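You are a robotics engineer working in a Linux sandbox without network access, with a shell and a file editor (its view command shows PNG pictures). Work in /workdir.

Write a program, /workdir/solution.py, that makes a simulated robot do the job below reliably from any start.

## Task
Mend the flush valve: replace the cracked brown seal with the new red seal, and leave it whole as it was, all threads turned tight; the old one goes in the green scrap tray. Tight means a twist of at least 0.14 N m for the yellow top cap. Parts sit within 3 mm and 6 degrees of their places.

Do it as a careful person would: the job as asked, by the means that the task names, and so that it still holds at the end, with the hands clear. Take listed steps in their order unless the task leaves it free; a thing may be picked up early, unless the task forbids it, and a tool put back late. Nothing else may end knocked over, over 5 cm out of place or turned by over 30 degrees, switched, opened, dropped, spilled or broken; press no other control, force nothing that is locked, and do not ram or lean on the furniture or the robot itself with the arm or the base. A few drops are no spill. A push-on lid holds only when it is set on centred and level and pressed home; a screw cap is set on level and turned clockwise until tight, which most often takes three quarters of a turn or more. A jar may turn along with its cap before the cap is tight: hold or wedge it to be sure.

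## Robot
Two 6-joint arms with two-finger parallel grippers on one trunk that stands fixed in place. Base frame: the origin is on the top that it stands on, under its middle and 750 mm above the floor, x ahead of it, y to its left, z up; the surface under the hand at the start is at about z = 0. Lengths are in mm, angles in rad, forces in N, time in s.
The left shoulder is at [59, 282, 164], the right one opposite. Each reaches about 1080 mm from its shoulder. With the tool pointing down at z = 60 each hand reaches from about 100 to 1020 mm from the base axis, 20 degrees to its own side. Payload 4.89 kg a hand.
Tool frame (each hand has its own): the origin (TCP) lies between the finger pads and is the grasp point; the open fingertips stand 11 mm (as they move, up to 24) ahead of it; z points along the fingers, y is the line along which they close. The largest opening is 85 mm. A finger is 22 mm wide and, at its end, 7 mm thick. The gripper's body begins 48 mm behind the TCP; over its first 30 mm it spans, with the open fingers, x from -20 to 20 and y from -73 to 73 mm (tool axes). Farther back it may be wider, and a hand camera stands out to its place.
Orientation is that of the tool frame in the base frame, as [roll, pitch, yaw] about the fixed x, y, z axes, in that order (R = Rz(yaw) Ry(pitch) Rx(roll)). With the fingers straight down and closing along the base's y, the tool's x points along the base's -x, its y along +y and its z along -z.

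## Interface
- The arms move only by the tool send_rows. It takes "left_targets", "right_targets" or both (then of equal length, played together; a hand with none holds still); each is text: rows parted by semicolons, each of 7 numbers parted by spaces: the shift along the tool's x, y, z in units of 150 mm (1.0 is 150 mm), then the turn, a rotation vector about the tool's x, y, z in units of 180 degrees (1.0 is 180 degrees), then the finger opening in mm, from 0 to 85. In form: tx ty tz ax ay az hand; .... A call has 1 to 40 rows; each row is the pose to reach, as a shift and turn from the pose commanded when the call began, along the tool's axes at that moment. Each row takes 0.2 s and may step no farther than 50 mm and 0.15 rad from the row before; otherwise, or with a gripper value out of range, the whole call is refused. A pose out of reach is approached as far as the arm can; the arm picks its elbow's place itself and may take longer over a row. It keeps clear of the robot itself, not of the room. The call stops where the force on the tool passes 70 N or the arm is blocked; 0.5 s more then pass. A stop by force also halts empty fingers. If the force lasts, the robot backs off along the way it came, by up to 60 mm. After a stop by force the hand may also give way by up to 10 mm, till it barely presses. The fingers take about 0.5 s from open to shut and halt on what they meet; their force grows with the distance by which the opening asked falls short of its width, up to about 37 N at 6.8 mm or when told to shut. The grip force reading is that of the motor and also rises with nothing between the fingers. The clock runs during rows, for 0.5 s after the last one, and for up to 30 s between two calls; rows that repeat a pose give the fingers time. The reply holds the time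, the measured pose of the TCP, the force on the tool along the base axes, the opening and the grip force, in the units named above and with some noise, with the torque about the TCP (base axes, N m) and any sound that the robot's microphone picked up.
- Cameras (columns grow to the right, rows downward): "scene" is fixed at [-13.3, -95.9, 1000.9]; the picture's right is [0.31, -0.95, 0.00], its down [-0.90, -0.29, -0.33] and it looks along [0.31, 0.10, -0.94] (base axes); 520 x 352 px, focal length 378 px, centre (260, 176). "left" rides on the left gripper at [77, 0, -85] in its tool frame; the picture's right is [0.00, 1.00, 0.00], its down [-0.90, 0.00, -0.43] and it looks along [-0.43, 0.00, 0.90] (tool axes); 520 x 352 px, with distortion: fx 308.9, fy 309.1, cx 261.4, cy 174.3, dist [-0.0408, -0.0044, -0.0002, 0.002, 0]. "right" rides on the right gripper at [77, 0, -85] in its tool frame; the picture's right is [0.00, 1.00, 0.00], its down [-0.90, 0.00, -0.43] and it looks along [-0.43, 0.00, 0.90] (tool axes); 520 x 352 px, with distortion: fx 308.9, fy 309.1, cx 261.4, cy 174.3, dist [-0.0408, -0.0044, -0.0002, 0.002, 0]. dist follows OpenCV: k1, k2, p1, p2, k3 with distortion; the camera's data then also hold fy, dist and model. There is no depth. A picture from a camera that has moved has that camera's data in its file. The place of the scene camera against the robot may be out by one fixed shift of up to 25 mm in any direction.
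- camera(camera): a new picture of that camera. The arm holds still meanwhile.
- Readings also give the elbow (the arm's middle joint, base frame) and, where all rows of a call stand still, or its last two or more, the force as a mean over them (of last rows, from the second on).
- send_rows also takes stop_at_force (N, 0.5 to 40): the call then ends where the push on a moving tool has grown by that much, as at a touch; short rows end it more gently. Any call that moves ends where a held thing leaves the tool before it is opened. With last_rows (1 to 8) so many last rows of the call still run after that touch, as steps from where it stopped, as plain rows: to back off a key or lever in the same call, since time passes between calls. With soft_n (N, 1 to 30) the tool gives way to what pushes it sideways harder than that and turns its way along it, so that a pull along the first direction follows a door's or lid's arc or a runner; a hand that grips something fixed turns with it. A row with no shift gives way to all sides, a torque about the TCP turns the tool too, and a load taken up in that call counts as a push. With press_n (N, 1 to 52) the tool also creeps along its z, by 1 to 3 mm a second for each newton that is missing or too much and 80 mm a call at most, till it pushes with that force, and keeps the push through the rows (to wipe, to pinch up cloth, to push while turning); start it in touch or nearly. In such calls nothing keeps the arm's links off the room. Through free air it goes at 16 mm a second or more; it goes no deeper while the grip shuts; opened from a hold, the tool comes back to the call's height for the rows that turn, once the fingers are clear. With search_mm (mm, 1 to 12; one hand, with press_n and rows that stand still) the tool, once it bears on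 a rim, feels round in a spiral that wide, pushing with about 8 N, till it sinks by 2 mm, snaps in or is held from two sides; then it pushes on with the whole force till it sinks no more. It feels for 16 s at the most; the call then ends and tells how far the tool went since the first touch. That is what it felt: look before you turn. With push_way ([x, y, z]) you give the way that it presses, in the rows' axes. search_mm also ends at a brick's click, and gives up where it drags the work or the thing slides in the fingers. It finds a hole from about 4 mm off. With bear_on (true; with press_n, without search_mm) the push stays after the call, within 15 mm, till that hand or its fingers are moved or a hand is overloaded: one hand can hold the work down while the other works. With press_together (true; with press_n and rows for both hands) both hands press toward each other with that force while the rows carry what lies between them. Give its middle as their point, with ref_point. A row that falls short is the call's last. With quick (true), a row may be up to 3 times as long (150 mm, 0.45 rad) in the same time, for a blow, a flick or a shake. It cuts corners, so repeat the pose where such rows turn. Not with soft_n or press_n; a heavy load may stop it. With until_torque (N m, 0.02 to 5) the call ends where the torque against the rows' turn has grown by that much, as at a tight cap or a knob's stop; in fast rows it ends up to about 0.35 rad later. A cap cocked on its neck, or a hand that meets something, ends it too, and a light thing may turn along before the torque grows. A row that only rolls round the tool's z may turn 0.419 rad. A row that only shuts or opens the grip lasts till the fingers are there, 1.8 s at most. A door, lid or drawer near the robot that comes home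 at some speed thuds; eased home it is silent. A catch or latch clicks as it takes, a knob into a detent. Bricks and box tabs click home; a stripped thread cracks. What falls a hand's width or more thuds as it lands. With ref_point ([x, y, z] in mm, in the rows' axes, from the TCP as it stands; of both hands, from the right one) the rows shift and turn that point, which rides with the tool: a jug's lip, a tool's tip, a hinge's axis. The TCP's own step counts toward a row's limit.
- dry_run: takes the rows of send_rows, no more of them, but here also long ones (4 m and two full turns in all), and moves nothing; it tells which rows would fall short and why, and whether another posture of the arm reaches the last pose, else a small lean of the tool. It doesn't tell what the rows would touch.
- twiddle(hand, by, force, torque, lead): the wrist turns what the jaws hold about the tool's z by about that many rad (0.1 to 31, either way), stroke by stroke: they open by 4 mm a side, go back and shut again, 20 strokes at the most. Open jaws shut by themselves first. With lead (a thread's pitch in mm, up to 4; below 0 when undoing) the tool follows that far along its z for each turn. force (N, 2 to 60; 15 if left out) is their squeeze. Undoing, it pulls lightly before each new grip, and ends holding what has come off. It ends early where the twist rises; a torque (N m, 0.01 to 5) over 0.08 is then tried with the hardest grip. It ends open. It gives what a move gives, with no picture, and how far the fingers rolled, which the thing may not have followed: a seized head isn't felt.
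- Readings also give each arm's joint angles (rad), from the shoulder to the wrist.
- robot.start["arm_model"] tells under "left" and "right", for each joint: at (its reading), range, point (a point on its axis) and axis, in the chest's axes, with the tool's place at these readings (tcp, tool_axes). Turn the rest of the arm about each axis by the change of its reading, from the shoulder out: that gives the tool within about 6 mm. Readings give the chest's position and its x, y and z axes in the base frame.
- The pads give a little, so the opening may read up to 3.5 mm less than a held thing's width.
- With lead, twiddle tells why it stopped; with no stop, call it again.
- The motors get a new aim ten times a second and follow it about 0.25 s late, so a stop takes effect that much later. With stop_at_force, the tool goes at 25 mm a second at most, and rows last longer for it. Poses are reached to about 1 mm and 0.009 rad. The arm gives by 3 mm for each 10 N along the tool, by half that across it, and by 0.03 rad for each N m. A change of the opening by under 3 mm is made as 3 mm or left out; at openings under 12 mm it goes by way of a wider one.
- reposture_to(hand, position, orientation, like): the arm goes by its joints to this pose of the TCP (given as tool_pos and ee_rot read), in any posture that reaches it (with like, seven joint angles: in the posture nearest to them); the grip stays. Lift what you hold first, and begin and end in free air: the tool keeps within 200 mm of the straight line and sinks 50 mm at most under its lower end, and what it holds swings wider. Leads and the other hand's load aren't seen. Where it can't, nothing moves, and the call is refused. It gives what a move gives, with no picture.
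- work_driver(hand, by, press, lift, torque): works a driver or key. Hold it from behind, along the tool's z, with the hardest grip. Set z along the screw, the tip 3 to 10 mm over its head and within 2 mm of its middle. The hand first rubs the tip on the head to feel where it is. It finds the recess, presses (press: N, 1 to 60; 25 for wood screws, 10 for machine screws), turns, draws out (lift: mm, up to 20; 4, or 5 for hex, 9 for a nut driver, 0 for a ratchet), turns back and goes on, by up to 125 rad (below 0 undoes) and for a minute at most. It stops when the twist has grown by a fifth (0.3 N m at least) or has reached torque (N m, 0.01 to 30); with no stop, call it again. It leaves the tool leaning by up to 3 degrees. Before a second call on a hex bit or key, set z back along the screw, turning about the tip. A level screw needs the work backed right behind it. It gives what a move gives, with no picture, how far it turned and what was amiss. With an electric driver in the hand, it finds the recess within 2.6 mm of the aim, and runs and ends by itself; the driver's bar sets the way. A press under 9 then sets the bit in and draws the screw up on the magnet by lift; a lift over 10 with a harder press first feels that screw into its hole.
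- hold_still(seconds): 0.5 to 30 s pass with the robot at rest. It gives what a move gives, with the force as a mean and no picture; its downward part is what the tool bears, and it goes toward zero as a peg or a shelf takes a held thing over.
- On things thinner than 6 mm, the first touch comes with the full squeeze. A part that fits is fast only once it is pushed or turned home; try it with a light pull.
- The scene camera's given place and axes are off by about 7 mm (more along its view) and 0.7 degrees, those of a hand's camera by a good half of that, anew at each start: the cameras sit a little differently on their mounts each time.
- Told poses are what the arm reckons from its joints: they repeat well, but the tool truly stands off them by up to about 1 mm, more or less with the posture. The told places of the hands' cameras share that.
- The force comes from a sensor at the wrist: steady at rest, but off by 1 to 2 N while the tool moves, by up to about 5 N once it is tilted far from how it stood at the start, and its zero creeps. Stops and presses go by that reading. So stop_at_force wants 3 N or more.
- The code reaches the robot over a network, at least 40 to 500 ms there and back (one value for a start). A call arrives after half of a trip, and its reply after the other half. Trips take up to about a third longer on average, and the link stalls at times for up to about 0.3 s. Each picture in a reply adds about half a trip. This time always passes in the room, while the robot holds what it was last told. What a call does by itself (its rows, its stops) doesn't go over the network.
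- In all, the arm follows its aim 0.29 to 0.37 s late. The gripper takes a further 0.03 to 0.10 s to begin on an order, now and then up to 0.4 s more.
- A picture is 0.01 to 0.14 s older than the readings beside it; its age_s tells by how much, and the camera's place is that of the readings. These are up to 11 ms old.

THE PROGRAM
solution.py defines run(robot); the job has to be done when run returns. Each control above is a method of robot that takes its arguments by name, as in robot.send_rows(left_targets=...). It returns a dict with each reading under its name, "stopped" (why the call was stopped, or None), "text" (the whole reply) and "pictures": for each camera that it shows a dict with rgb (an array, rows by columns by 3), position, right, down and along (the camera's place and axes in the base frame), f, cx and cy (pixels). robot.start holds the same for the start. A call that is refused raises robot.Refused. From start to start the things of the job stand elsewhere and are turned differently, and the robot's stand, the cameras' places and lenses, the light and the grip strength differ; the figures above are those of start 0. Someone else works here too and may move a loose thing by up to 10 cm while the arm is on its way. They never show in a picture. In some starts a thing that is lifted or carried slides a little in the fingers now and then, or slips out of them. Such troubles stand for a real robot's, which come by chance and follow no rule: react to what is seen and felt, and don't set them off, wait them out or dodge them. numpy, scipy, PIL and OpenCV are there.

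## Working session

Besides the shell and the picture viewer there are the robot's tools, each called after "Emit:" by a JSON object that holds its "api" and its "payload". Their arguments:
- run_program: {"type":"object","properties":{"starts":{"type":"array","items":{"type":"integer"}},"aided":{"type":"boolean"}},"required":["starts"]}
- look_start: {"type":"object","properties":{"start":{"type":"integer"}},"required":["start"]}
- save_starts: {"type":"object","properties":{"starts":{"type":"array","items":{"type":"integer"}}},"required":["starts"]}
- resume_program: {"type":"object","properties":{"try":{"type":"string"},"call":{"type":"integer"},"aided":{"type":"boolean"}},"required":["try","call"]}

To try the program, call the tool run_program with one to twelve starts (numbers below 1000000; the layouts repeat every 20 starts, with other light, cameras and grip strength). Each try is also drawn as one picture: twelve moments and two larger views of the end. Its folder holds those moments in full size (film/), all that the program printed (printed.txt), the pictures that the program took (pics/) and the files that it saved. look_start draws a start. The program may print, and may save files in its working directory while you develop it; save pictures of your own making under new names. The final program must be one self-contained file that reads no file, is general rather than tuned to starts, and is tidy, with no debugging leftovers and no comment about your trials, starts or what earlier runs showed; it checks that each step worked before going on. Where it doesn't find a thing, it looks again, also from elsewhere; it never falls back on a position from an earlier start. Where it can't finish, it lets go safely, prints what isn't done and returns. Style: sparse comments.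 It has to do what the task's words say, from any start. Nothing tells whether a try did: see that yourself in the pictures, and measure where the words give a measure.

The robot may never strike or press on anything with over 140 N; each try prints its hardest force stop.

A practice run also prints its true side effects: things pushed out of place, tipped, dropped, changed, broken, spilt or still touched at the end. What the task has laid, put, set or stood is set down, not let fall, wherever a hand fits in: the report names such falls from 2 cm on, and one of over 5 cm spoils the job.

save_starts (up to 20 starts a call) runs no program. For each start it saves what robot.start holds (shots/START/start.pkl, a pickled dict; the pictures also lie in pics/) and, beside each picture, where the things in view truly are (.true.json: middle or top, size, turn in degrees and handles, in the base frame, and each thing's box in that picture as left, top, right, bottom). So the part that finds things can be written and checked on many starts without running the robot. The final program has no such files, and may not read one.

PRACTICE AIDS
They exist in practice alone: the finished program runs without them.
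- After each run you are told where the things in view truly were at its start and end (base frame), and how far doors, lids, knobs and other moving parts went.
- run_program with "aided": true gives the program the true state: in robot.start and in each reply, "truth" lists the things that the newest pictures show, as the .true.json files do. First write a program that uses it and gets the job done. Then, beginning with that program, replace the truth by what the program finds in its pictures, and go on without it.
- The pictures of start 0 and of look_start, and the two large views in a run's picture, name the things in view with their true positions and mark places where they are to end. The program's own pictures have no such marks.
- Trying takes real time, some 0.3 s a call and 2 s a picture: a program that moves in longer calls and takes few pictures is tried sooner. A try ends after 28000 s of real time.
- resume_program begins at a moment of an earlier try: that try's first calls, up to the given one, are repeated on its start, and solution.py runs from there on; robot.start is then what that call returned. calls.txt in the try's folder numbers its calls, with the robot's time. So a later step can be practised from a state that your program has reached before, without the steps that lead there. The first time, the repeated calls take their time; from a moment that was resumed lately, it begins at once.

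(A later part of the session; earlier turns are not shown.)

View /workdir/v/a.png

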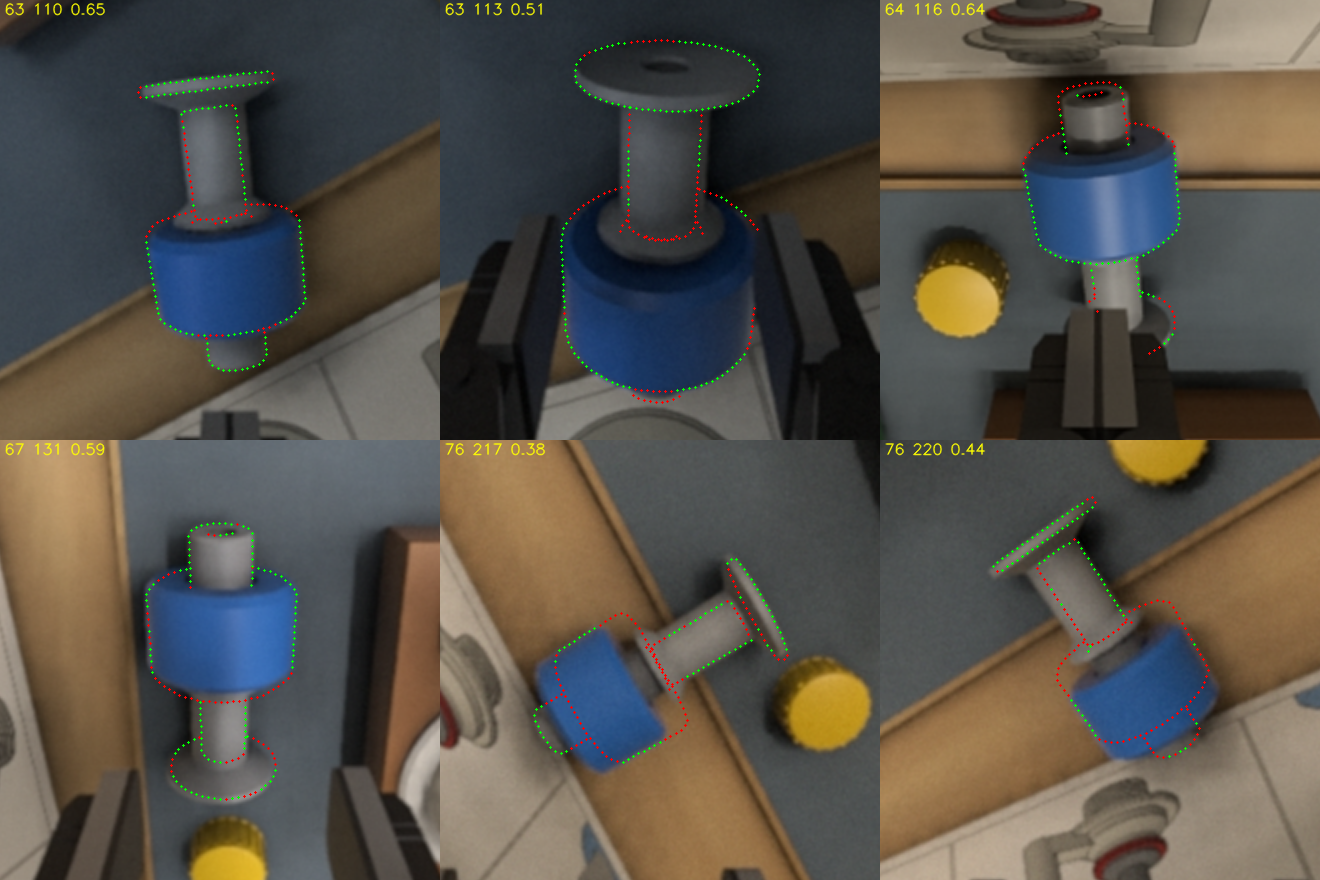

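```bash
cd /workdir/dev; wc -l p*.py; cat p1_head.py p2_motion.py
```

```text
  133 p1_head.py
  186 p2_motion.py
  135 p3_room.py
  229 p4_vision.py
  125 p5_parts.py
  549 p6_job.py
 1357 total
"""Mend the flush valve: swap its cracked seal for the new one and screw it together again.

One arm does the work, guided by its hand camera. Lengths are in mm, angles in rad, forces in N.
A part's frame has its origin in the middle of its underside and its z along its axis.
"""
from dataclasses import dataclass
from itertools import islice, product
from typing import NamedTuple

import cv2
import numpy as np
from scipy.spatial.transform import Rotation

X, Y, Z = UPRIGHT = np.eye(3)
DEGREE = np.pi / 180


class Trouble(Exception):
    """A step did not go as planned."""


class Slipped(Trouble):
    """The held part left the fingers."""


class Blocked(Trouble):
    """The arm has no room for a step."""


# ---------------------------------------------------------------- geometry

class Pose(NamedTuple):
    p: np.ndarray
    R: np.ndarray = UPRIGHT

    def __matmul__(self, other):
        return Pose(self.p + self.R @ other.p, self.R @ other.R)

    def inverse(self):
        return Pose(-self.p @ self.R, self.R.T)

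    def shifted(self, by):
        return Pose(self.p + by, self.R)

    def turned(self, R, pivot):
        return Pose(pivot + R @ (self.p - pivot), R @ self.R)

    def along(self, distance):
        return self.p + distance * self.axis

    @property
    def axis(self):
        return self.R[:, 2]

    @property
    def tilt(self):
        return angle_between(self.axis, Z)


def unit(v):
    return v / np.maximum(np.linalg.norm(v, axis=-1, keepdims=True), 1e-9)


def turn(vector):
    return Rotation.from_rotvec(vector).as_matrix()


def wrap(angle):
    return (angle + np.pi) % (2 * np.pi) - np.pi


def heading(v):
    return np.arctan2(v[..., 1], v[..., 0])


def towards(angle):
    return np.stack([np.cos(angle), np.sin(angle), np.zeros_like(angle)], -1)


def around(count):
    return np.arange(count) * 2 * np.pi / count


def at_height(point, z):
    return np.array([point[0], point[1], z], float)


def apart(a, b):
    """Distance as seen from above."""
    return float(np.hypot(a[0] - b[0], a[1] - b[1]))


def angle_between(a, b):
    return float(np.arctan2(np.linalg.norm(np.cross(a, b)), a @ b))


def swing(a, b):
    """The least turn that takes direction a to direction b."""
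    return turn(unit(np.cross(a, b)) * angle_between(a, b))


def tool(azimuth, lean=0.0):
    """Tool axes: fingers down, camera toward the azimuth, wrist leaning to the camera's side."""
    return turn(azimuth * Z) @ turn(lean * Y) @ np.diag([1.0, -1.0, -1.0])


def fingertip(width):
    """How far the fingertips stand ahead of the TCP at this opening."""
    return 24 - 13 * (width / 85) ** 2.4


def depth(beyond):
    return np.linalg.norm(np.maximum(beyond, 0), axis=-1) + np.minimum(beyond.max(-1), 0)


def box(frame, low, high):
    """Distance function of a box, given by two corners in a frame."""
    def distance(points):
        local = (points - frame.p) @ frame.R
        return depth(np.maximum(low - local, local - high))
    return distance


def cylinder(frame, radius, low, high):
    """Distance function of a cylinder round a frame's z."""
    def distance(points):
        x, y, z = np.moveaxis((points - frame.p) @ frame.R, -1, 0)
        return depth(np.stack([np.hypot(x, y) - radius, np.maximum(low - z, z - high)], -1))
    return distance


def union(solids):
    return lambda points: np.min([solid(points) for solid in solids], 0)

# ---------------------------------------------------------------- arm and room

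def balls_along(a, b, radius, count):
    """Balls (x, y, z, radius) strung from a to b; a and b may be stacks of points."""
    line = np.linspace(a, b, count, axis=-2)
    return np.concatenate([line, np.full(line.shape[:-1] + (1,), float(radius))], -1)


def placed(balls, p, R):
    """Balls that ride with the tool, for each pose of a stack."""
    points = p[:, None] + balls[:, :3] @ R.transpose(0, 2, 1)
    return np.concatenate([points, np.broadcast_to(balls[:, 3:], points.shape[:2] + (1,))], -1)


def gap(a, b):
    """The least gap between two sets of balls, for each set of a stack."""
    p, q = a[..., :3], np.swapaxes(b[..., :3], -1, -2)
    squares = (p * p).sum(-1, keepdims=True) + (q * q).sum(-2, keepdims=True) - 2 * p @ q
    return ((np.sqrt(np.abs(squares)) - b[..., None, :, 3]).min(-1) - a[..., 3]).min(-1)


def hand_balls(width):
    """The gripper and its camera in the tool frame."""
    tip = fingertip(width)
    balls = [balls_along((0, -53, -68), (0, 53, -68), 20, 7),
             balls_along((0, 0, -115), (0, 0, -160), 40, 3),
             balls_along((82, 0, -96), (35, 0, -125), 28, 3),
             np.column_stack([42 * towards(around(18)) - 93 * Z, np.full(18, 12)])]
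    for side in (-1, 1):
        for back, radius in ((3.5, 3.5), (10, 4), (18, 5), (27, 6.5), (37, 8)):
            y = side * (width / 2 + radius)
            balls.append(balls_along((radius - 11, y, tip - back), (11 - radius, y, tip - back), radius, 3))
        balls.append(balls_along((0, side * (width / 2 + 11), tip - 50), (0, side * 52, -60), 15, 3))
    return np.concatenate(balls)


MAST = np.concatenate([balls_along((0, 0, 25), (0, 0, 85), 55, 2),
                       balls_along((15, 0, 115), (-80, 0, 115), 36, 4),
                       balls_along((-15, 0, 120), (-170, 0, 800), 28, 14)])


class Arm:
    """Moves one arm, and knows where its links are for a given pose of the tool."""

    UPPER_ARM, FOREARM, WRIST, HAND = 425.0, 392.0, 100.0, 242.0
    UPPER_INSET, FOREARM_INSET, WRIST_INSET = 138.0, 7.0, 134.0

    def __init__(self, robot, side):
        self.robot, self.side = robot, side
        self.sign = 1 if side == "left" else -1
        model = robot.start["arm_model"][side]
        self.shoulder = np.add(model["point"][0], robot.start["chest position"])
        self.limits = np.array(model["range"])[[1, 3, 4, 6]]
        self.grip = 85.0
        self.read(robot.start)
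        self.anchor()

    def read(self, reply):
        self.stopped = reply["stopped"] or ""
        self.pose = Pose(np.array(reply[self.side + "_tool_pos"]),
                         Rotation.from_euler("xyz", reply[self.side + "_ee_rot"]).as_matrix())
        self.width = reply[self.side + "_width"]

    def anchor(self):
        self.aim = self.pose

    @property
    def azimuth(self):
        return heading(self.aim.R[:, 1]) + np.pi / 2

    def finger_solids(self):
        half, tip = self.width / 2, fingertip(self.width)
        sides = (self.pose, self.pose @ Pose(0 * Z, turn(np.pi * Z)))
        return [box(side, *corners) for side in sides
                for corners in (((-12, half + 0.3, tip - 75), (12, half + 9, tip + 0.5)),
                                ((-20, half + 1, -80), (20, 75, tip - 32)))]

    def body(self, poses, width):
        """Along a path of tool poses: balls of the inner arm, the forearm, and the wrist and hand;
        and the room that the joints have left."""
        p, R = (np.array(column) for column in zip(*poses))
        z = R[:, :, 2]
        wrist3 = p - self.HAND * z
        out = wrist3 - self.shoulder
        reach = np.hypot(out[:, 0], out[:, 1])
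        pan = heading(out) + self.sign * np.arcsin(np.minimum(self.WRIST_INSET / reach, 1))
        ahead = np.stack([np.cos(pan), np.sin(pan), 0 * pan], -1)
        inward = self.sign * np.cross(ahead, Z)
        link = self.sign * unit(np.cross(inward, z))
        wrist2 = wrist3 - self.WRIST * link
        wrist1 = wrist2 - (self.WRIST_INSET - self.FOREARM_INSET) * inward
        far, high = ((wrist1 - self.shoulder) * ahead).sum(-1), wrist1[:, 2] - self.shoulder[2]
        a, b = self.UPPER_ARM, self.FOREARM
        bend = np.arccos(np.clip((far ** 2 + high ** 2 - a * a - b * b) / (2 * a * b), -1, 1))
        lift = np.arctan2(far, high) - np.arctan2(b * np.sin(bend), a + b * np.cos(bend))
        pitch = lift + bend + np.arctan2(link[:, 2], (link * ahead).sum(-1))
        x = R[:, :, 0]
        roll = np.unwrap(self.sign * np.arctan2((np.cross(link, x) * z).sum(-1), -(link * x).sum(-1)))
        joints = np.stack([lift, bend, pitch, roll], -1)
        spare = np.minimum(joints - self.limits[:, 0], self.limits[:, 1] - joints).min(-1)
        unsingular = np.minimum(0.93 - np.abs((inward * z).sum(-1)), reach / self.WRIST_INSET - 1.25)

        shoulder = self.shoulder + 0 * p
        elbow = shoulder + a * (np.sin(lift)[:, None] * ahead + np.cos(lift)[:, None] * Z)
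        upper, fore = self.UPPER_INSET * inward, self.FOREARM_INSET * inward
        inner = [balls_along(shoulder - 130 * Z, shoulder, 68, 3),
                 balls_along(shoulder, shoulder + 1.1 * upper, 63, 4),
                 balls_along(shoulder + upper, elbow + upper, 54, 9)]
        middle = [balls_along(elbow + 1.1 * upper, elbow, 61, 4), balls_along(elbow + fore, wrist1, 45, 9)]
        outer = [balls_along(wrist1 - 15 * inward, wrist2, 45, 4),
                 balls_along(wrist2 - 15 * link, wrist3, 44, 4),
                 balls_along(wrist3 - 15 * z, wrist3 + 60 * z, 42, 3),
                 placed(hand_balls(width), p, R)]
        inner, middle, outer = (np.concatenate(balls, 1) for balls in (inner, middle, outer))
        return inner, middle, outer, 200 * np.minimum(spare, unsingular)

    def line(self, start, end, step, long_way=False):
        """Poses after start up to end on a straight line; the turn about the vertical may go the long way."""
        (p0, R0), (p1, R1) = start, end
        spin = wrap(heading(R1[:, 1]) - heading(R0[:, 1]))
        if long_way and abs(spin) > 0.4:
            spin -= np.copysign(2 * np.pi, spin)
        rest = Rotation.from_matrix(R0.T @ turn(-spin * Z) @ R1).as_rotvec()
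        count = int(np.ceil(max(1, np.linalg.norm(p1 - p0) / step, (abs(spin) + np.linalg.norm(rest)) / 0.14)))
        return [Pose(p0 + (p1 - p0) * t, turn(spin * t * Z) @ R0 @ turn(rest * t))
                for t in np.linspace(0, 1, count + 1)[1:]]

    def rows(self, poses):
        rows, last = [], np.zeros(3)
        for pose in poses:
            shift, R = self.aim.inverse() @ pose
            vector = Rotation.from_matrix(R).as_rotvec() / np.pi
            last = vector if np.linalg.norm(vector - last) < 1 else vector - 2 * unit(vector)
            rows.append(" ".join(f"{value:.5f}" for value in (*shift / 150, *last, self.grip)))
        return {self.side + "_targets": ";".join(rows)}

    def can_follow(self, poses):
        sample = poses[::-1][::len(poses) // 40 + 1][::-1]
        return "fall short" not in self.robot.dry_run(**self.rows(sample))["text"]

    def send(self, poses, **options):
        """Play the poses. True if they ran out, False if the call was stopped."""
        for first in range(0, len(poses), 40):
            part = poses[first:first + 40]
            self.read(self.robot.send_rows(**self.rows(part), **options))
            self.aim = part[-1]
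            if self.stopped or "press_n" in options:
                self.anchor()
            if "left the tool" in self.stopped:
                raise Slipped("the part slipped out of the fingers")
            if self.stopped:
                return False
        return True

    def follow(self, poses):
        """Play a path through free air, and come to rest at its end."""
        if not self.send(poses + poses[-1:] * 2):
            raise Trouble("the arm was stopped on its way")
        off = self.pose.inverse() @ self.aim
        if np.linalg.norm(off.p) > 6 or np.trace(off.R) < 2.997:
            self.anchor()
            raise Trouble("the arm fell short")

    def move(self, pose, step=20.0):
        self.follow(self.line(self.aim, pose, step))

    def shift(self, by, step=15.0):
        self.move(self.aim.shifted(by), step)

    def fingers(self, width):
        self.grip = width
        self.send([self.aim] * 3)

    def feel(self, by, force, step=4.0):
        """Move by so much until something is met. True if something was."""
        poses = self.line(self.aim, self.aim.shifted(by), step)
        return not self.send(poses + poses[-1:] * 2, stop_at_force=force)

    def wait(self, seconds):
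        self.read(self.robot.hold_still(seconds=seconds))
        self.anchor()

    def twiddle(self, **options):
        self.read(self.robot.twiddle(hand=self.side, **options))
        self.anchor()
```

```bash
cd /workdir/dev; cat p3_room.py p4_vision.py
```

```text
BOARD, BLOCK_TOP, TRAY_FLOOR, TRAY_RIM, PIPE_TOP, ROD_TOP = 8.0, 44.0, 12.0, 34.0, 161.0, 192.0
PIPE_OFFSET = np.array([0.0, -70.0, 0.0])
CRUISE = 272.0


class Room:
    """What stands in the working arm's way, and paths around it."""

    MARGIN, KEEP_OFF = 22.0, 20.0

    def __init__(self, arm, idle):
        self.arm = arm
        idle_links = [balls[0] + (0, 0, 0, self.KEEP_OFF) for balls in idle.body([idle.aim], 85)[:3]]
        self.robot_parts = np.concatenate([MAST, *idle_links])
        self.solids = {"table": lambda points: points[..., 2], "unknown": lambda points: points[..., 2] - 210}
        self.load = np.zeros((0, 4))
        self.bench, self.leaflet_foot = None, 172.0

    def furnish(self, bench):
        """Add the board and the valve's body, the leaflet behind them, and the headroom under the wall shelf."""
        self.bench = bench
        self.solids.pop("unknown", None)
        self.solids.update(
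            board=box(bench, (-95, -260, 0), (155, 240, BOARD)),
            block=box(bench, (-49, -101, 0), (49, 51, BLOCK_TOP)),
            guides=box(bench, (-34, -92, 0), (34, -52, 62)),
            body=union([cylinder(bench, 45, 0, 48), cylinder(bench, 32, 0, 58), cylinder(bench, 24, 0, 70)]),
            rod=cylinder(bench, 6, 0, ROD_TOP),
            pipe=cylinder(bench @ Pose(PIPE_OFFSET), 14, 0, PIPE_TOP),
            leaflet=self.leaflet,
            wall=box(Pose(bench.p), (400, -2000, 0), (900, 2000, 2000)),
            shelf=box(Pose(bench.p), (110, -2000, 598), (900, 2000, 800)))

    def leaflet(self, points):
        behind = box(self.bench, (self.leaflet_foot, -320, -100), (500, 300, 268))
        face = ((points - self.bench.p) @ self.bench.R - self.leaflet_foot * X) @ (-0.81, 0, 0.59)
        return np.maximum(face, behind(points))

    def admit(self, points):
        """A part was seen to lie here, so the leaflet stands no nearer than this."""
        self.leaflet_foot += np.clip(4 - self.leaflet(points).min() / 0.81, 0, 45)

    def screens(self, *apart_from):
        """The solids that may stand between the camera and a part."""
        return tuple(solid for name, solid in self.solids.items()
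                     if name not in ("table", "board", "wall", "shelf", *apart_from))

    def gaps(self, poses, width, loaded=True):
        """For each obstacle, the room left to it at each pose."""
        inner, middle, outer, spare = self.arm.body(poses, width)
        p, R = (np.array(column) for column in zip(*poses))
        moving = np.concatenate([middle, outer, placed(self.load if loaded else self.load[:0], p, R)], 1)
        gaps = [spare, gap(inner, moving[:, middle.shape[1]:]) - self.KEEP_OFF,
                gap(np.concatenate([inner, moving], 1), self.robot_parts)]
        gaps += [(solid(moving[..., :3]) - moving[..., 3]).min(-1) for solid in self.solids.values()]
        return np.array(gaps)

    def crowding(self, gaps):
        return float((np.maximum(self.MARGIN - gaps.min(-1), 0) ** 2).sum())

    def routes(self, start, goal):
        """Ways from pose to pose as lists of stops: straight, or up, across and down."""
        (p0, R0), (p1, R1) = start, goal
        if not len(self.load):
            yield [goal]
        upright = tool(heading(R0[:, 1]) + np.pi / 2)
        for height in sorted({max(p0[2], p1[2])} | {h for h in range(65, 306, 40) if h > min(p0[2], p1[2])}):
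            up, over = Pose(at_height(p0, max(p0[2], height)), R0), Pose(at_height(p1, max(p1[2], height)), R1)
            yield [up, over, goal]
            yield [up, Pose(up.p + 55 * unit(at_height(p1 - p0, 0)), R0), over, goal]
            yield [up, Pose(over.p + 55 * unit(at_height(p0 - p1, 0)), R1), over, goal]
            for side, R in ((90 * X, R0), (90 * X, R1), (0 * X, upright), (-70 * X, upright)):
                yield [up, Pose(at_height((p0 + p1) / 2 + side, height), R), over, goal]

    def detours(self, start, goal):
        """More ways, for tight places: by stops picked at random near both ends."""
        random = np.random.default_rng(0)

        def way_out(end):
            up = end.shifted(random.choice((0, 0, 25, 60)) * Z)
            return [up, up.shifted(random.choice((0, 45, 80)) * towards(random.uniform(-np.pi, np.pi)))]

        for _ in range(80):
            out, back = way_out(start), way_out(goal)
            between = out[1].p + (back[1].p - out[1].p) * random.random(3)
            yield [*out, Pose(between, (start.R, goal.R)[random.integers(2)]), *back[::-1], goal]

    def trace(self, route, step, long_way):
        path = [self.arm.aim]
        for stop in route:
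            if np.linalg.norm(stop.p - path[-1].p) > 0.3 or not np.allclose(stop.R, path[-1].R, atol=1e-4):
                last_turn = stop.R is route[-1].R and path[-1].R is not stop.R
                path += self.arm.line(path[-1], stop, step, long_way and last_turn) + [stop]
        return path

    def plan(self, goal, ways):
        """The shortest of these ways to a pose that has room and that the arm can follow, or None."""
        start, width = self.arm.aim, max(self.arm.width, self.arm.grip)
        at_ends = np.minimum(self.gaps([start], width), self.gaps([goal], width))[:, 0]
        needed = np.minimum(np.minimum(at_ends / 2, at_ends - 2), 6)
        for long_way in (False, True):
            ranked = []
            for route in ways(start, goal):
                path = self.trace(route, 25.0, long_way)
                gaps = self.gaps(path, width)
                if (gaps.min(-1) >= needed).all():
                    length = np.linalg.norm(np.diff([pose.p for pose in path], axis=0), axis=1).sum()
                    ranked.append((length + self.crowding(gaps) / 2, route, path))
            roomy = (path for _, route, path in sorted(ranked, key=lambda option: option[0])[:12]
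                     if (self.gaps(self.trace(route, 5.0, long_way), width).min(-1) >= needed).all())
            for path in islice(roomy, 3):
                if self.arm.can_follow(path):
                    return path
        return None

    def enter(self, options, width):
        """Go to the first pose of the best option, each (cost, poses, ...), that has room all through; return it."""
        ranked = []
        for option in options:
            gaps = self.gaps(option[1], width, loaded=False)
            if gaps.min() > 0:
                ranked.append((option[0] + self.crowding(gaps), option))
        ranked.sort(key=lambda entry: entry[0])
        for best, ways in product((ranked[:4], ranked[4:16:2]), (self.routes, self.detours)):
            for _, option in best:
                path = self.plan(option[1][0], ways)
                if path:
                    self.arm.follow(path)
                    return option
        raise Blocked("there is no clear way for the arm")

    def travel(self, pose):
        self.enter([(0, [pose])], self.arm.grip)


# ---------------------------------------------------------------- vision

COLOURS = {
    "yellow": lambda r, g, b: (g < r) & ((b < 0.45 * g) & (g > 0.66 * r) | (b < 0.6 * g) & (g - b > 0.66 * (r - b))),
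    "blue": lambda r, g, b: (b > 1.19 * g) & (b > 1.36 * r),
    "red": lambda r, g, b: (r > 1.8 * b) & ((r > 2.1 * g) & (g < 1.6 * b) | (r > 1.8 * g) & (g < 1.15 * b)),
    "green": lambda r, g, b: (g > 1.3 * r) & (g > 1.3 * b),
    "brown": lambda r, g, b: (r > 1.27 * g) & (r < 2.0 * g) & (g > 1.1 * b) & (g < 2.0 * b),
    "grey": lambda r, g, b: (r < 1.45 * b) & (b < 1.45 * r) & (r < 1.25 * g),
}
VIVID = ("yellow", "blue", "red", "green")


class Drum(NamedTuple):
    """A cylinder with chamfered rims, one piece of a part's shape; rings are circles seen on its faces."""
    colour: str
    radius: float
    low: float
    high: float
    chamfer: float = 0.0
    rings: tuple = ()
    squash: tuple = (1, 1, 1)

    def circle(self, radius, height):
        return (radius * towards(around(72)) + height * Z) * self.squash

    def corners(self):
        r, c = self.radius, self.chamfer
        profile = ((r - c, self.low), (r, self.low + c), (r, self.high - c), (r - c, self.high))
        return np.concatenate([self.circle(*corner) for corner in profile])

    def solid(self, pose):
        return cylinder(pose, self.radius, self.low, self.high)

    def skin(self):
        """Points on the surface, about 10 mm apart."""
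        circles = [(self.radius, z) for z in np.linspace(self.low, self.high, int(self.high - self.low) // 12 + 2)]
        circles += [(radius, self.low) for radius in np.arange(0, self.radius - 4, 9)]
        return np.concatenate([radius * towards(around(int(radius * 0.6) + 1)) + z * Z for radius, z in circles])


class View:
    """A picture and its camera. The mount is the camera's error of place, in its own axes."""

    def __init__(self, picture, mount=np.zeros(6), screens=()):
        self.rgb = np.asarray(picture["rgb"], np.float32)
        self.told = Pose(np.array(picture["position"]),
                         np.column_stack([picture[axis] for axis in ("right", "down", "along")]))
        self.focal = np.array([picture["f"], picture.get("fy", picture["f"])])
        self.centre = np.array([picture["cx"], picture["cy"]])
        self.distortion = np.array(picture.get("dist", np.zeros(5)), float)
        self.size = np.array(self.rgb.shape[1::-1])
        self.screens = list(screens)
        self.masks = {}
        self.remount(mount)

    def remount(self, mount):
        self.camera = self.told @ Pose(mount[:3], turn(mount[3:]))

    def project(self, points):
        local = (points - self.camera.p) @ self.camera.R
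        x, y = np.moveaxis(np.clip(local[..., :2] / np.maximum(local[..., 2:], 1), -1.5, 1.5), -1, 0)
        k1, k2, p1, p2, k3 = self.distortion
        r2 = x * x + y * y
        radial = 1 + r2 * (k1 + r2 * (k2 + r2 * k3))
        bent = [x * radial + 2 * p1 * x * y + p2 * (r2 + 2 * x * x),
                y * radial + 2 * p2 * x * y + p1 * (r2 + 2 * y * y)]
        return np.stack(bent, -1) * self.focal + self.centre

    def on_plane(self, pixels, z):
        """Where the rays through these pixels meet a level plane."""
        bent = ((np.reshape(pixels, (-1, 1, 2)) - self.centre) / self.focal).astype(float)
        flat = cv2.undistortPoints(bent, np.eye(3), self.distortion)[:, 0]
        rays = np.column_stack([flat, np.ones(len(flat))]) @ self.camera.R.T
        return self.camera.p + rays * (z - self.camera.p[2]) / np.minimum(rays[:, 2:], -1e-3)

    def shows(self, points, screens=()):
        """Which of the points lie in the picture with no known solid before them."""
        pixels = self.project(points)
        shown = ((pixels > 3) & (pixels < self.size - 4)).all(-1)
        rays = np.linspace(self.camera.p, points, 60)[12:-1]
        for solid in (*self.screens, *screens):
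            shown &= solid(rays).min(0) > 0
        return shown

    def mask(self, colour):
        if colour not in self.masks:
            smooth = cv2.GaussianBlur(self.rgb, (0, 0), 0.8) + 1
            found = COLOURS[colour](*np.moveaxis(smooth, -1, 0)) & (smooth.max(-1) > 22)
            self.masks[colour] = found.astype(np.float32)
        return self.masks[colour]

    def blobs(self, colour, least=25):
        """The pixels of each patch of this colour, largest first."""
        count, labels, stats, _ = cv2.connectedComponentsWithStats(self.mask(colour).astype(np.uint8))
        areas = stats[:, cv2.CC_STAT_AREA]
        return [np.argwhere(labels == label)[:, ::-1].astype(float)
                for label in sorted(range(1, count), key=lambda label: -areas[label]) if areas[label] >= least]

    def cover(self, corners, pose):
        """The pixels that a convex thing with these corners would cover."""
        hull = cv2.convexHull(self.project(pose.p + corners @ pose.R.T).round().astype(np.int32))
        return cv2.fillConvexPoly(np.zeros(self.rgb.shape[:2], np.uint8), hull, 1) > 0

    def sample(self, image, pixels):
        return cv2.remap(image, pixels.astype(np.float32), None, cv2.INTER_LINEAR,
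                         borderMode=cv2.BORDER_REPLICATE)

    def outline(self, drum, pose):
        """Points of the drum on its edges in the picture, the edges' normals there, and which are outermost."""
        corners = drum.corners()
        pixels = self.project(pose.p + corners @ pose.R.T).astype(np.float32)
        hull = cv2.convexHull(pixels, returnPoints=False)[:, 0]
        loops = [corners[hull]]
        eye = (self.camera.p - pose.p) @ pose.axis
        if not drum.low - 20 < eye < drum.high + 20:
            loops += [drum.circle(radius, np.clip(eye, drum.low, drum.high)) for radius in drum.rings]
        found = []
        for index, loop in enumerate(loops):
            loop = np.concatenate([loop, loop[:1]])
            steps = np.diff(self.project(pose.p + loop @ pose.R.T), axis=0)
            run = np.r_[0, np.linalg.norm(steps, axis=1).cumsum()]
            marks = np.linspace(0, run[-1], int(np.clip(run[-1] / 3, 12, 120)), endpoint=False)
            points = np.column_stack([np.interp(marks, run, column) for column in loop.T])
            curve = self.project(pose.p + points @ pose.R.T)
            normals = unit(np.roll(curve, 1, 0) - np.roll(curve, -1, 0))[:, ::-1] * (1, -1)
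            normals *= np.sign((normals * (curve - curve.mean(0))).sum())
            keep = [index == 0 or cv2.pointPolygonTest(pixels[hull], tuple(pixel), True) > 4 for pixel in curve]
            found.append((points[keep], normals[keep], np.full(sum(keep), index == 0)))
        return (np.concatenate(column) for column in zip(*found))

    def edges(self, pixels, normals, outermost, colour, reach):
        """For each pixel, how far along its normal an edge of this colour lies; NaN where none does."""
        steps = np.arange(-reach - 2.5, reach + 2.6, 0.5)
        lines = pixels[:, None] + steps[:, None] * normals[:, None]
        beside = normals[:, None, ::-1] * (1, -1)
        profile = np.mean([self.sample(self.rgb, lines + side * beside) for side in (-1, 0, 1)], 0)
        slope = np.linalg.norm(profile[:, 6:-2] - profile[:, 2:-6], axis=-1)
        before, peak, after = slope[:, :-2], slope[:, 1:-1], slope[:, 2:]
        member = self.sample(self.mask(colour), lines) > 0.5
        inside, outside = member[:, :-10], member[:, 10:]
        ending = inside * (1 - outside * (colour in VIVID) * (1.0 if reach > 6 else 0.4))
        offsets = steps[5:-5]
        score = np.where(outermost[:, None], ending, (inside | outside) * (reach <= 6))
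        score *= np.sqrt(peak) * np.exp(-(offsets / reach) ** 2) * (peak >= np.maximum(before, after)) * (peak > 8)
        best = np.arange(len(pixels)), score.argmax(1)
        fine = 0.25 * (after - before) / np.maximum(2 * peak - before - after, 1e-3)
        return np.where(score[best] > 0, offsets[best[1]] + fine[best], np.nan)


@dataclass
class Guess:
    """A shape at a pose, free to shift and to turn about a pivot by about so much along the pivot's axes."""
    shape: tuple
    pose: Pose
    shift: tuple
    swivel: tuple = (0, 0, 0)
    pivot: Pose = None
    screens: tuple = ()
    support: float = 0.0
    seen: float = 0.0

    def moved(self, amounts):
        pivot = self.pivot or Pose(self.pose.along((self.shape[0].low + self.shape[0].high) / 2))
        turned = self.pose.turned(turn(pivot.R @ (amounts[3:] * self.swivel)), pivot.p)
        return turned.shifted(pivot.R @ (amounts[:3] * self.shift))


def fit(guesses, views, reaches=(12, 6, 3, 2), mount_spread=None):
    """Move the guesses till their outlines lie on the pictures' edges; with a spread, the camera's mount too.

    Each guess is told what share of its outline is in view (seen) and what share of that
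    lies on an edge (support). Returns the mount.
    """
    state = np.zeros((len(guesses) + (mount_spread is not None), 6))

    def poses(state):
        if mount_spread is not None:
            for view in views:
                view.remount(state[-1] * mount_spread)
        return [guess.moved(amounts) for guess, amounts in zip(guesses, state)]

    def misses(state):
        now = poses(state)
        return np.concatenate([((view.project(now[index].p + points @ now[index].R.T) - edge) * normals).sum(1)
                               for index, view, points, normals, edge in matches])

    for reach in reaches:
        now, matches, counts = poses(state), [], np.full((len(guesses), 3), 1e-9)
        drums = [(index, drum) for index, guess in enumerate(guesses) for drum in guess.shape]
        vivid_only = reach > 6 and any(drum.colour in VIVID for _, drum in drums)
        for view in views:
            for index, drum in drums:
                if vivid_only and drum.colour not in VIVID:
                    continue
                points, normals, outermost = view.outline(drum, now[index])
                placed = now[index].p + points @ now[index].R.T
                others = [other.solid(now[i]) for i, other in drums if other is not drum]
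                shown = view.shows(placed, (*others, *guesses[index].screens))
                counts[index, :2] += len(shown), shown.sum()
                if shown.any():
                    points, normals, pixels = points[shown], normals[shown], view.project(placed[shown])
                    offsets = view.edges(pixels, normals, outermost[shown], drum.colour, reach)
                    found = ~np.isnan(offsets)
                    counts[index, 2] += (np.abs(offsets[found]) < 1.3).sum()
                    edge = pixels + offsets[:, None] * normals
                    matches.append((index, view, points[found], normals[found], edge[found]))
        if not matches:
            break
        miss = misses(state)
        nudges = 1e-3 * np.eye(state.size).reshape(-1, *state.shape)
        slopes = np.column_stack([(misses(state + nudge) - miss) / 1e-3 for nudge in nudges])
        step = np.zeros(state.size)
        for _ in range(6):
            weighted = slopes.T / (1 + ((miss + slopes @ step) / (reach / 3)) ** 2)
            step = -np.linalg.solve(weighted @ slopes + np.eye(state.size), weighted @ miss + state.ravel())
        state += step.reshape(state.shape)
    for guess, pose, (total, shown, agreed) in zip(guesses, poses(state), counts):
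        guess.pose, guess.seen, guess.support = pose, shown / total, agreed / max(shown, 15)
    return None if mount_spread is None else state[-1] * mount_spread


def best_fit(guesses, views, reaches):
    """Fit each guess by itself; the one that lies best on the edges."""
    for guess in guesses:
        fit([guess], views, reaches)
    return max(guesses, key=lambda guess: guess.support * min(guess.seen, 0.4))
```

```bash
cd /workdir/dev; cat p5_parts.py
```

```text
# ---------------------------------------------------------------- parts

class Grip(NamedTuple):
    """The pads pinch the axis at a height, so far ahead of the TCP, the tool leaning so many degrees from it."""
    height: float
    ahead: float
    lean: float
    cost: float = 0.0
    roll: float = 0.0

    def pose(self):
        R = tool(0.0, self.lean * DEGREE) @ turn(self.roll * DEGREE * Z)
        return Pose(self.height * Z - self.ahead * R[:, 2], R)


@dataclass
class Part:
    name: str
    shape: tuple
    width: float
    seat: float
    grips: tuple
    lying: float = None
    soft: bool = False
    pose: Pose = None

    @property
    def middle(self):
        """The height of the middle of the piece by which the part is spotted."""
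        return (self.shape[0].low + self.shape[0].high) / 2

    @property
    def top(self):
        return max(drum.high for drum in self.shape)

    def solid(self):
        return union([drum.solid(self.pose) for drum in self.shape])

    def skin(self):
        return np.concatenate([drum.skin() for drum in self.shape])

    def resting(self, place, R=UPRIGHT):
        """Its pose when, turned so, it rests on a place."""
        lowest = min((drum.corners() @ R[2]).min() for drum in self.shape)
        return Pose(place - at_height(self.middle * R[:, 2], lowest), R)

    def flipped(self, pose):
        return pose.turned(turn(np.pi * pose.R[:, 0]), pose.along(self.middle))


CAP = Drum("yellow", 17.7, 0, 22, 1, (17.0,))
FLOAT = Drum("blue", 27, 0, 34, 2.5)
FLOAT_ON_TUBE = FLOAT._replace(low=46, high=80)
TUBE = (Drum("grey", 11, 46, 100, 1, (5.8,)), Drum("grey", 22, 0, 3, 0.5), Drum("grey", 9, 9, 44))
ROD = Drum("grey", 5, 100, ROD_TOP, 0.8)

# The first grip is the usual one; the dearer ones stand up a fallen part, or at least move it to a freer place.
CAP_GRIPS = (Grip(11, 13, 0), *(Grip(11, 16, lean, 3000) for lean in (35, 25, -20, -40, -55, -65)),
             *(Grip(11, 16, lean, 6000) for lean in (125, 115, -145, -155)),
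             *(Grip(11, 16, lean, 9000) for lean in (60, 90, -90, -120, 150, 180)),
             Grip(11, 16, 90, 9000, 90), Grip(11, 16, 90, 9000, -90))
TUBE_GRIPS = (Grip(93, 15, 12), Grip(94, 13, 0, 400), *(Grip(92, 19, lean, 3000) for lean in (35, 45, 60, -45, -60)),
              Grip(25, 13, 90, 9000), Grip(25, 13, -90, 9000))
SEAL_GRIPS = (Grip(3, 13, 35), Grip(3, 15, 55, 1500), Grip(3, 16, 0, 3000),
              *(Grip(3, 17, lean, 4000) for lean in (20, -20, -40, -60, 70)))


def seal(name, colour):
    return Part(name, (Drum(colour, 28, 0, 6, 0.3, (6.25, 27.8)),), 56, 72, SEAL_GRIPS, soft=True)


def tipped(degrees, yaws):
    return [turn(yaw * Z) @ turn(degrees * DEGREE * Y) for yaw in yaws]


def cap_is_reversed(view, pose):
    """True if the view shows the cap's bore at the other end than this pose has it."""
    facing = unit(view.camera.p - pose.along(CAP.high / 2)) @ pose.axis
    inner, outer = (view.sample(view.rgb[..., 0], view.project((pose.p + circle @ pose.R.T)[None]))
                    for circle in (CAP.circle(radius, CAP.high * (facing > 0)) for radius in (3.5, 8)))
    bore = np.median(np.abs(inner - outer) / (outer + 1)) > 0.3
    return abs(facing) > 0.6 and bore == (facing > 0)


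def valve_sightings(view):
    """(score, place) of each yellow patch that sits on a blue one as the cap does on the float, best first."""
    found = []
    for pixels in view.blobs("yellow", 12):
        place = at_height(view.on_plane(pixels.mean(0), 190)[0], 0)
        cap = view.cover(CAP.corners(), Pose(place + 179 * Z))
        below = view.cover(FLOAT.corners(), Pose(place + 124 * Z)) & ~cap
        shared = cap[pixels[:, 1].astype(int), pixels[:, 0].astype(int)].sum()
        if below.any():
            found.append((shared / (cap.sum() + len(pixels) - shared) * view.mask("blue")[below].mean(), place))
    return sorted(found, key=lambda sighting: -sighting[0])


def bench_yaw(views, valve):
    """How the valve is turned, told by the bright mouth of its overflow pipe."""
    yaws = around(240)
    mouths = valve + np.array([turn(yaw * Z) @ PIPE_OFFSET for yaw in yaws]) + PIPE_TOP * Z
    score = 0
    for view in views:
        rim, bore, beyond = (view.sample(view.rgb.min(-1), view.project(mouths[:, None] + r * towards(around(24))))
                             for r in (12, 8, 16))
        score = score + np.percentile(2 * rim - bore - beyond, 30, axis=1)
    return yaws[np.argmax(score)]


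def tray_in(view):
    """The scrap tray's frame, if the view shows it whole."""
    for pixels in view.blobs("green", 400)[:2]:
        hull = cv2.convexHull(pixels.astype(np.float32))[:, 0]
        (x, y), sides, angle = cv2.minAreaRect(view.on_plane(hull, 23)[:, :2].astype(np.float32))
        if 104 < min(sides) and max(sides) < 145 and hull.min() > 1 and (hull < view.size - 2).all():
            return Pose(np.array([x, y, 0.0]), turn((angle + 90 * (sides[0] < sides[1])) * DEGREE * Z))
    return None


def tray_is_at(view, frame):
    corners = np.array([(x, y, z) for x in (-63, 63) for y in (-58, 58) for z in (BOARD, TRAY_RIM + 1)])
    outline = view.cover(corners, frame)
    return any(outline[tuple(pixels.astype(int).T[::-1])].mean() > 0.97 for pixels in view.blobs("green", 4000)[:1])
```

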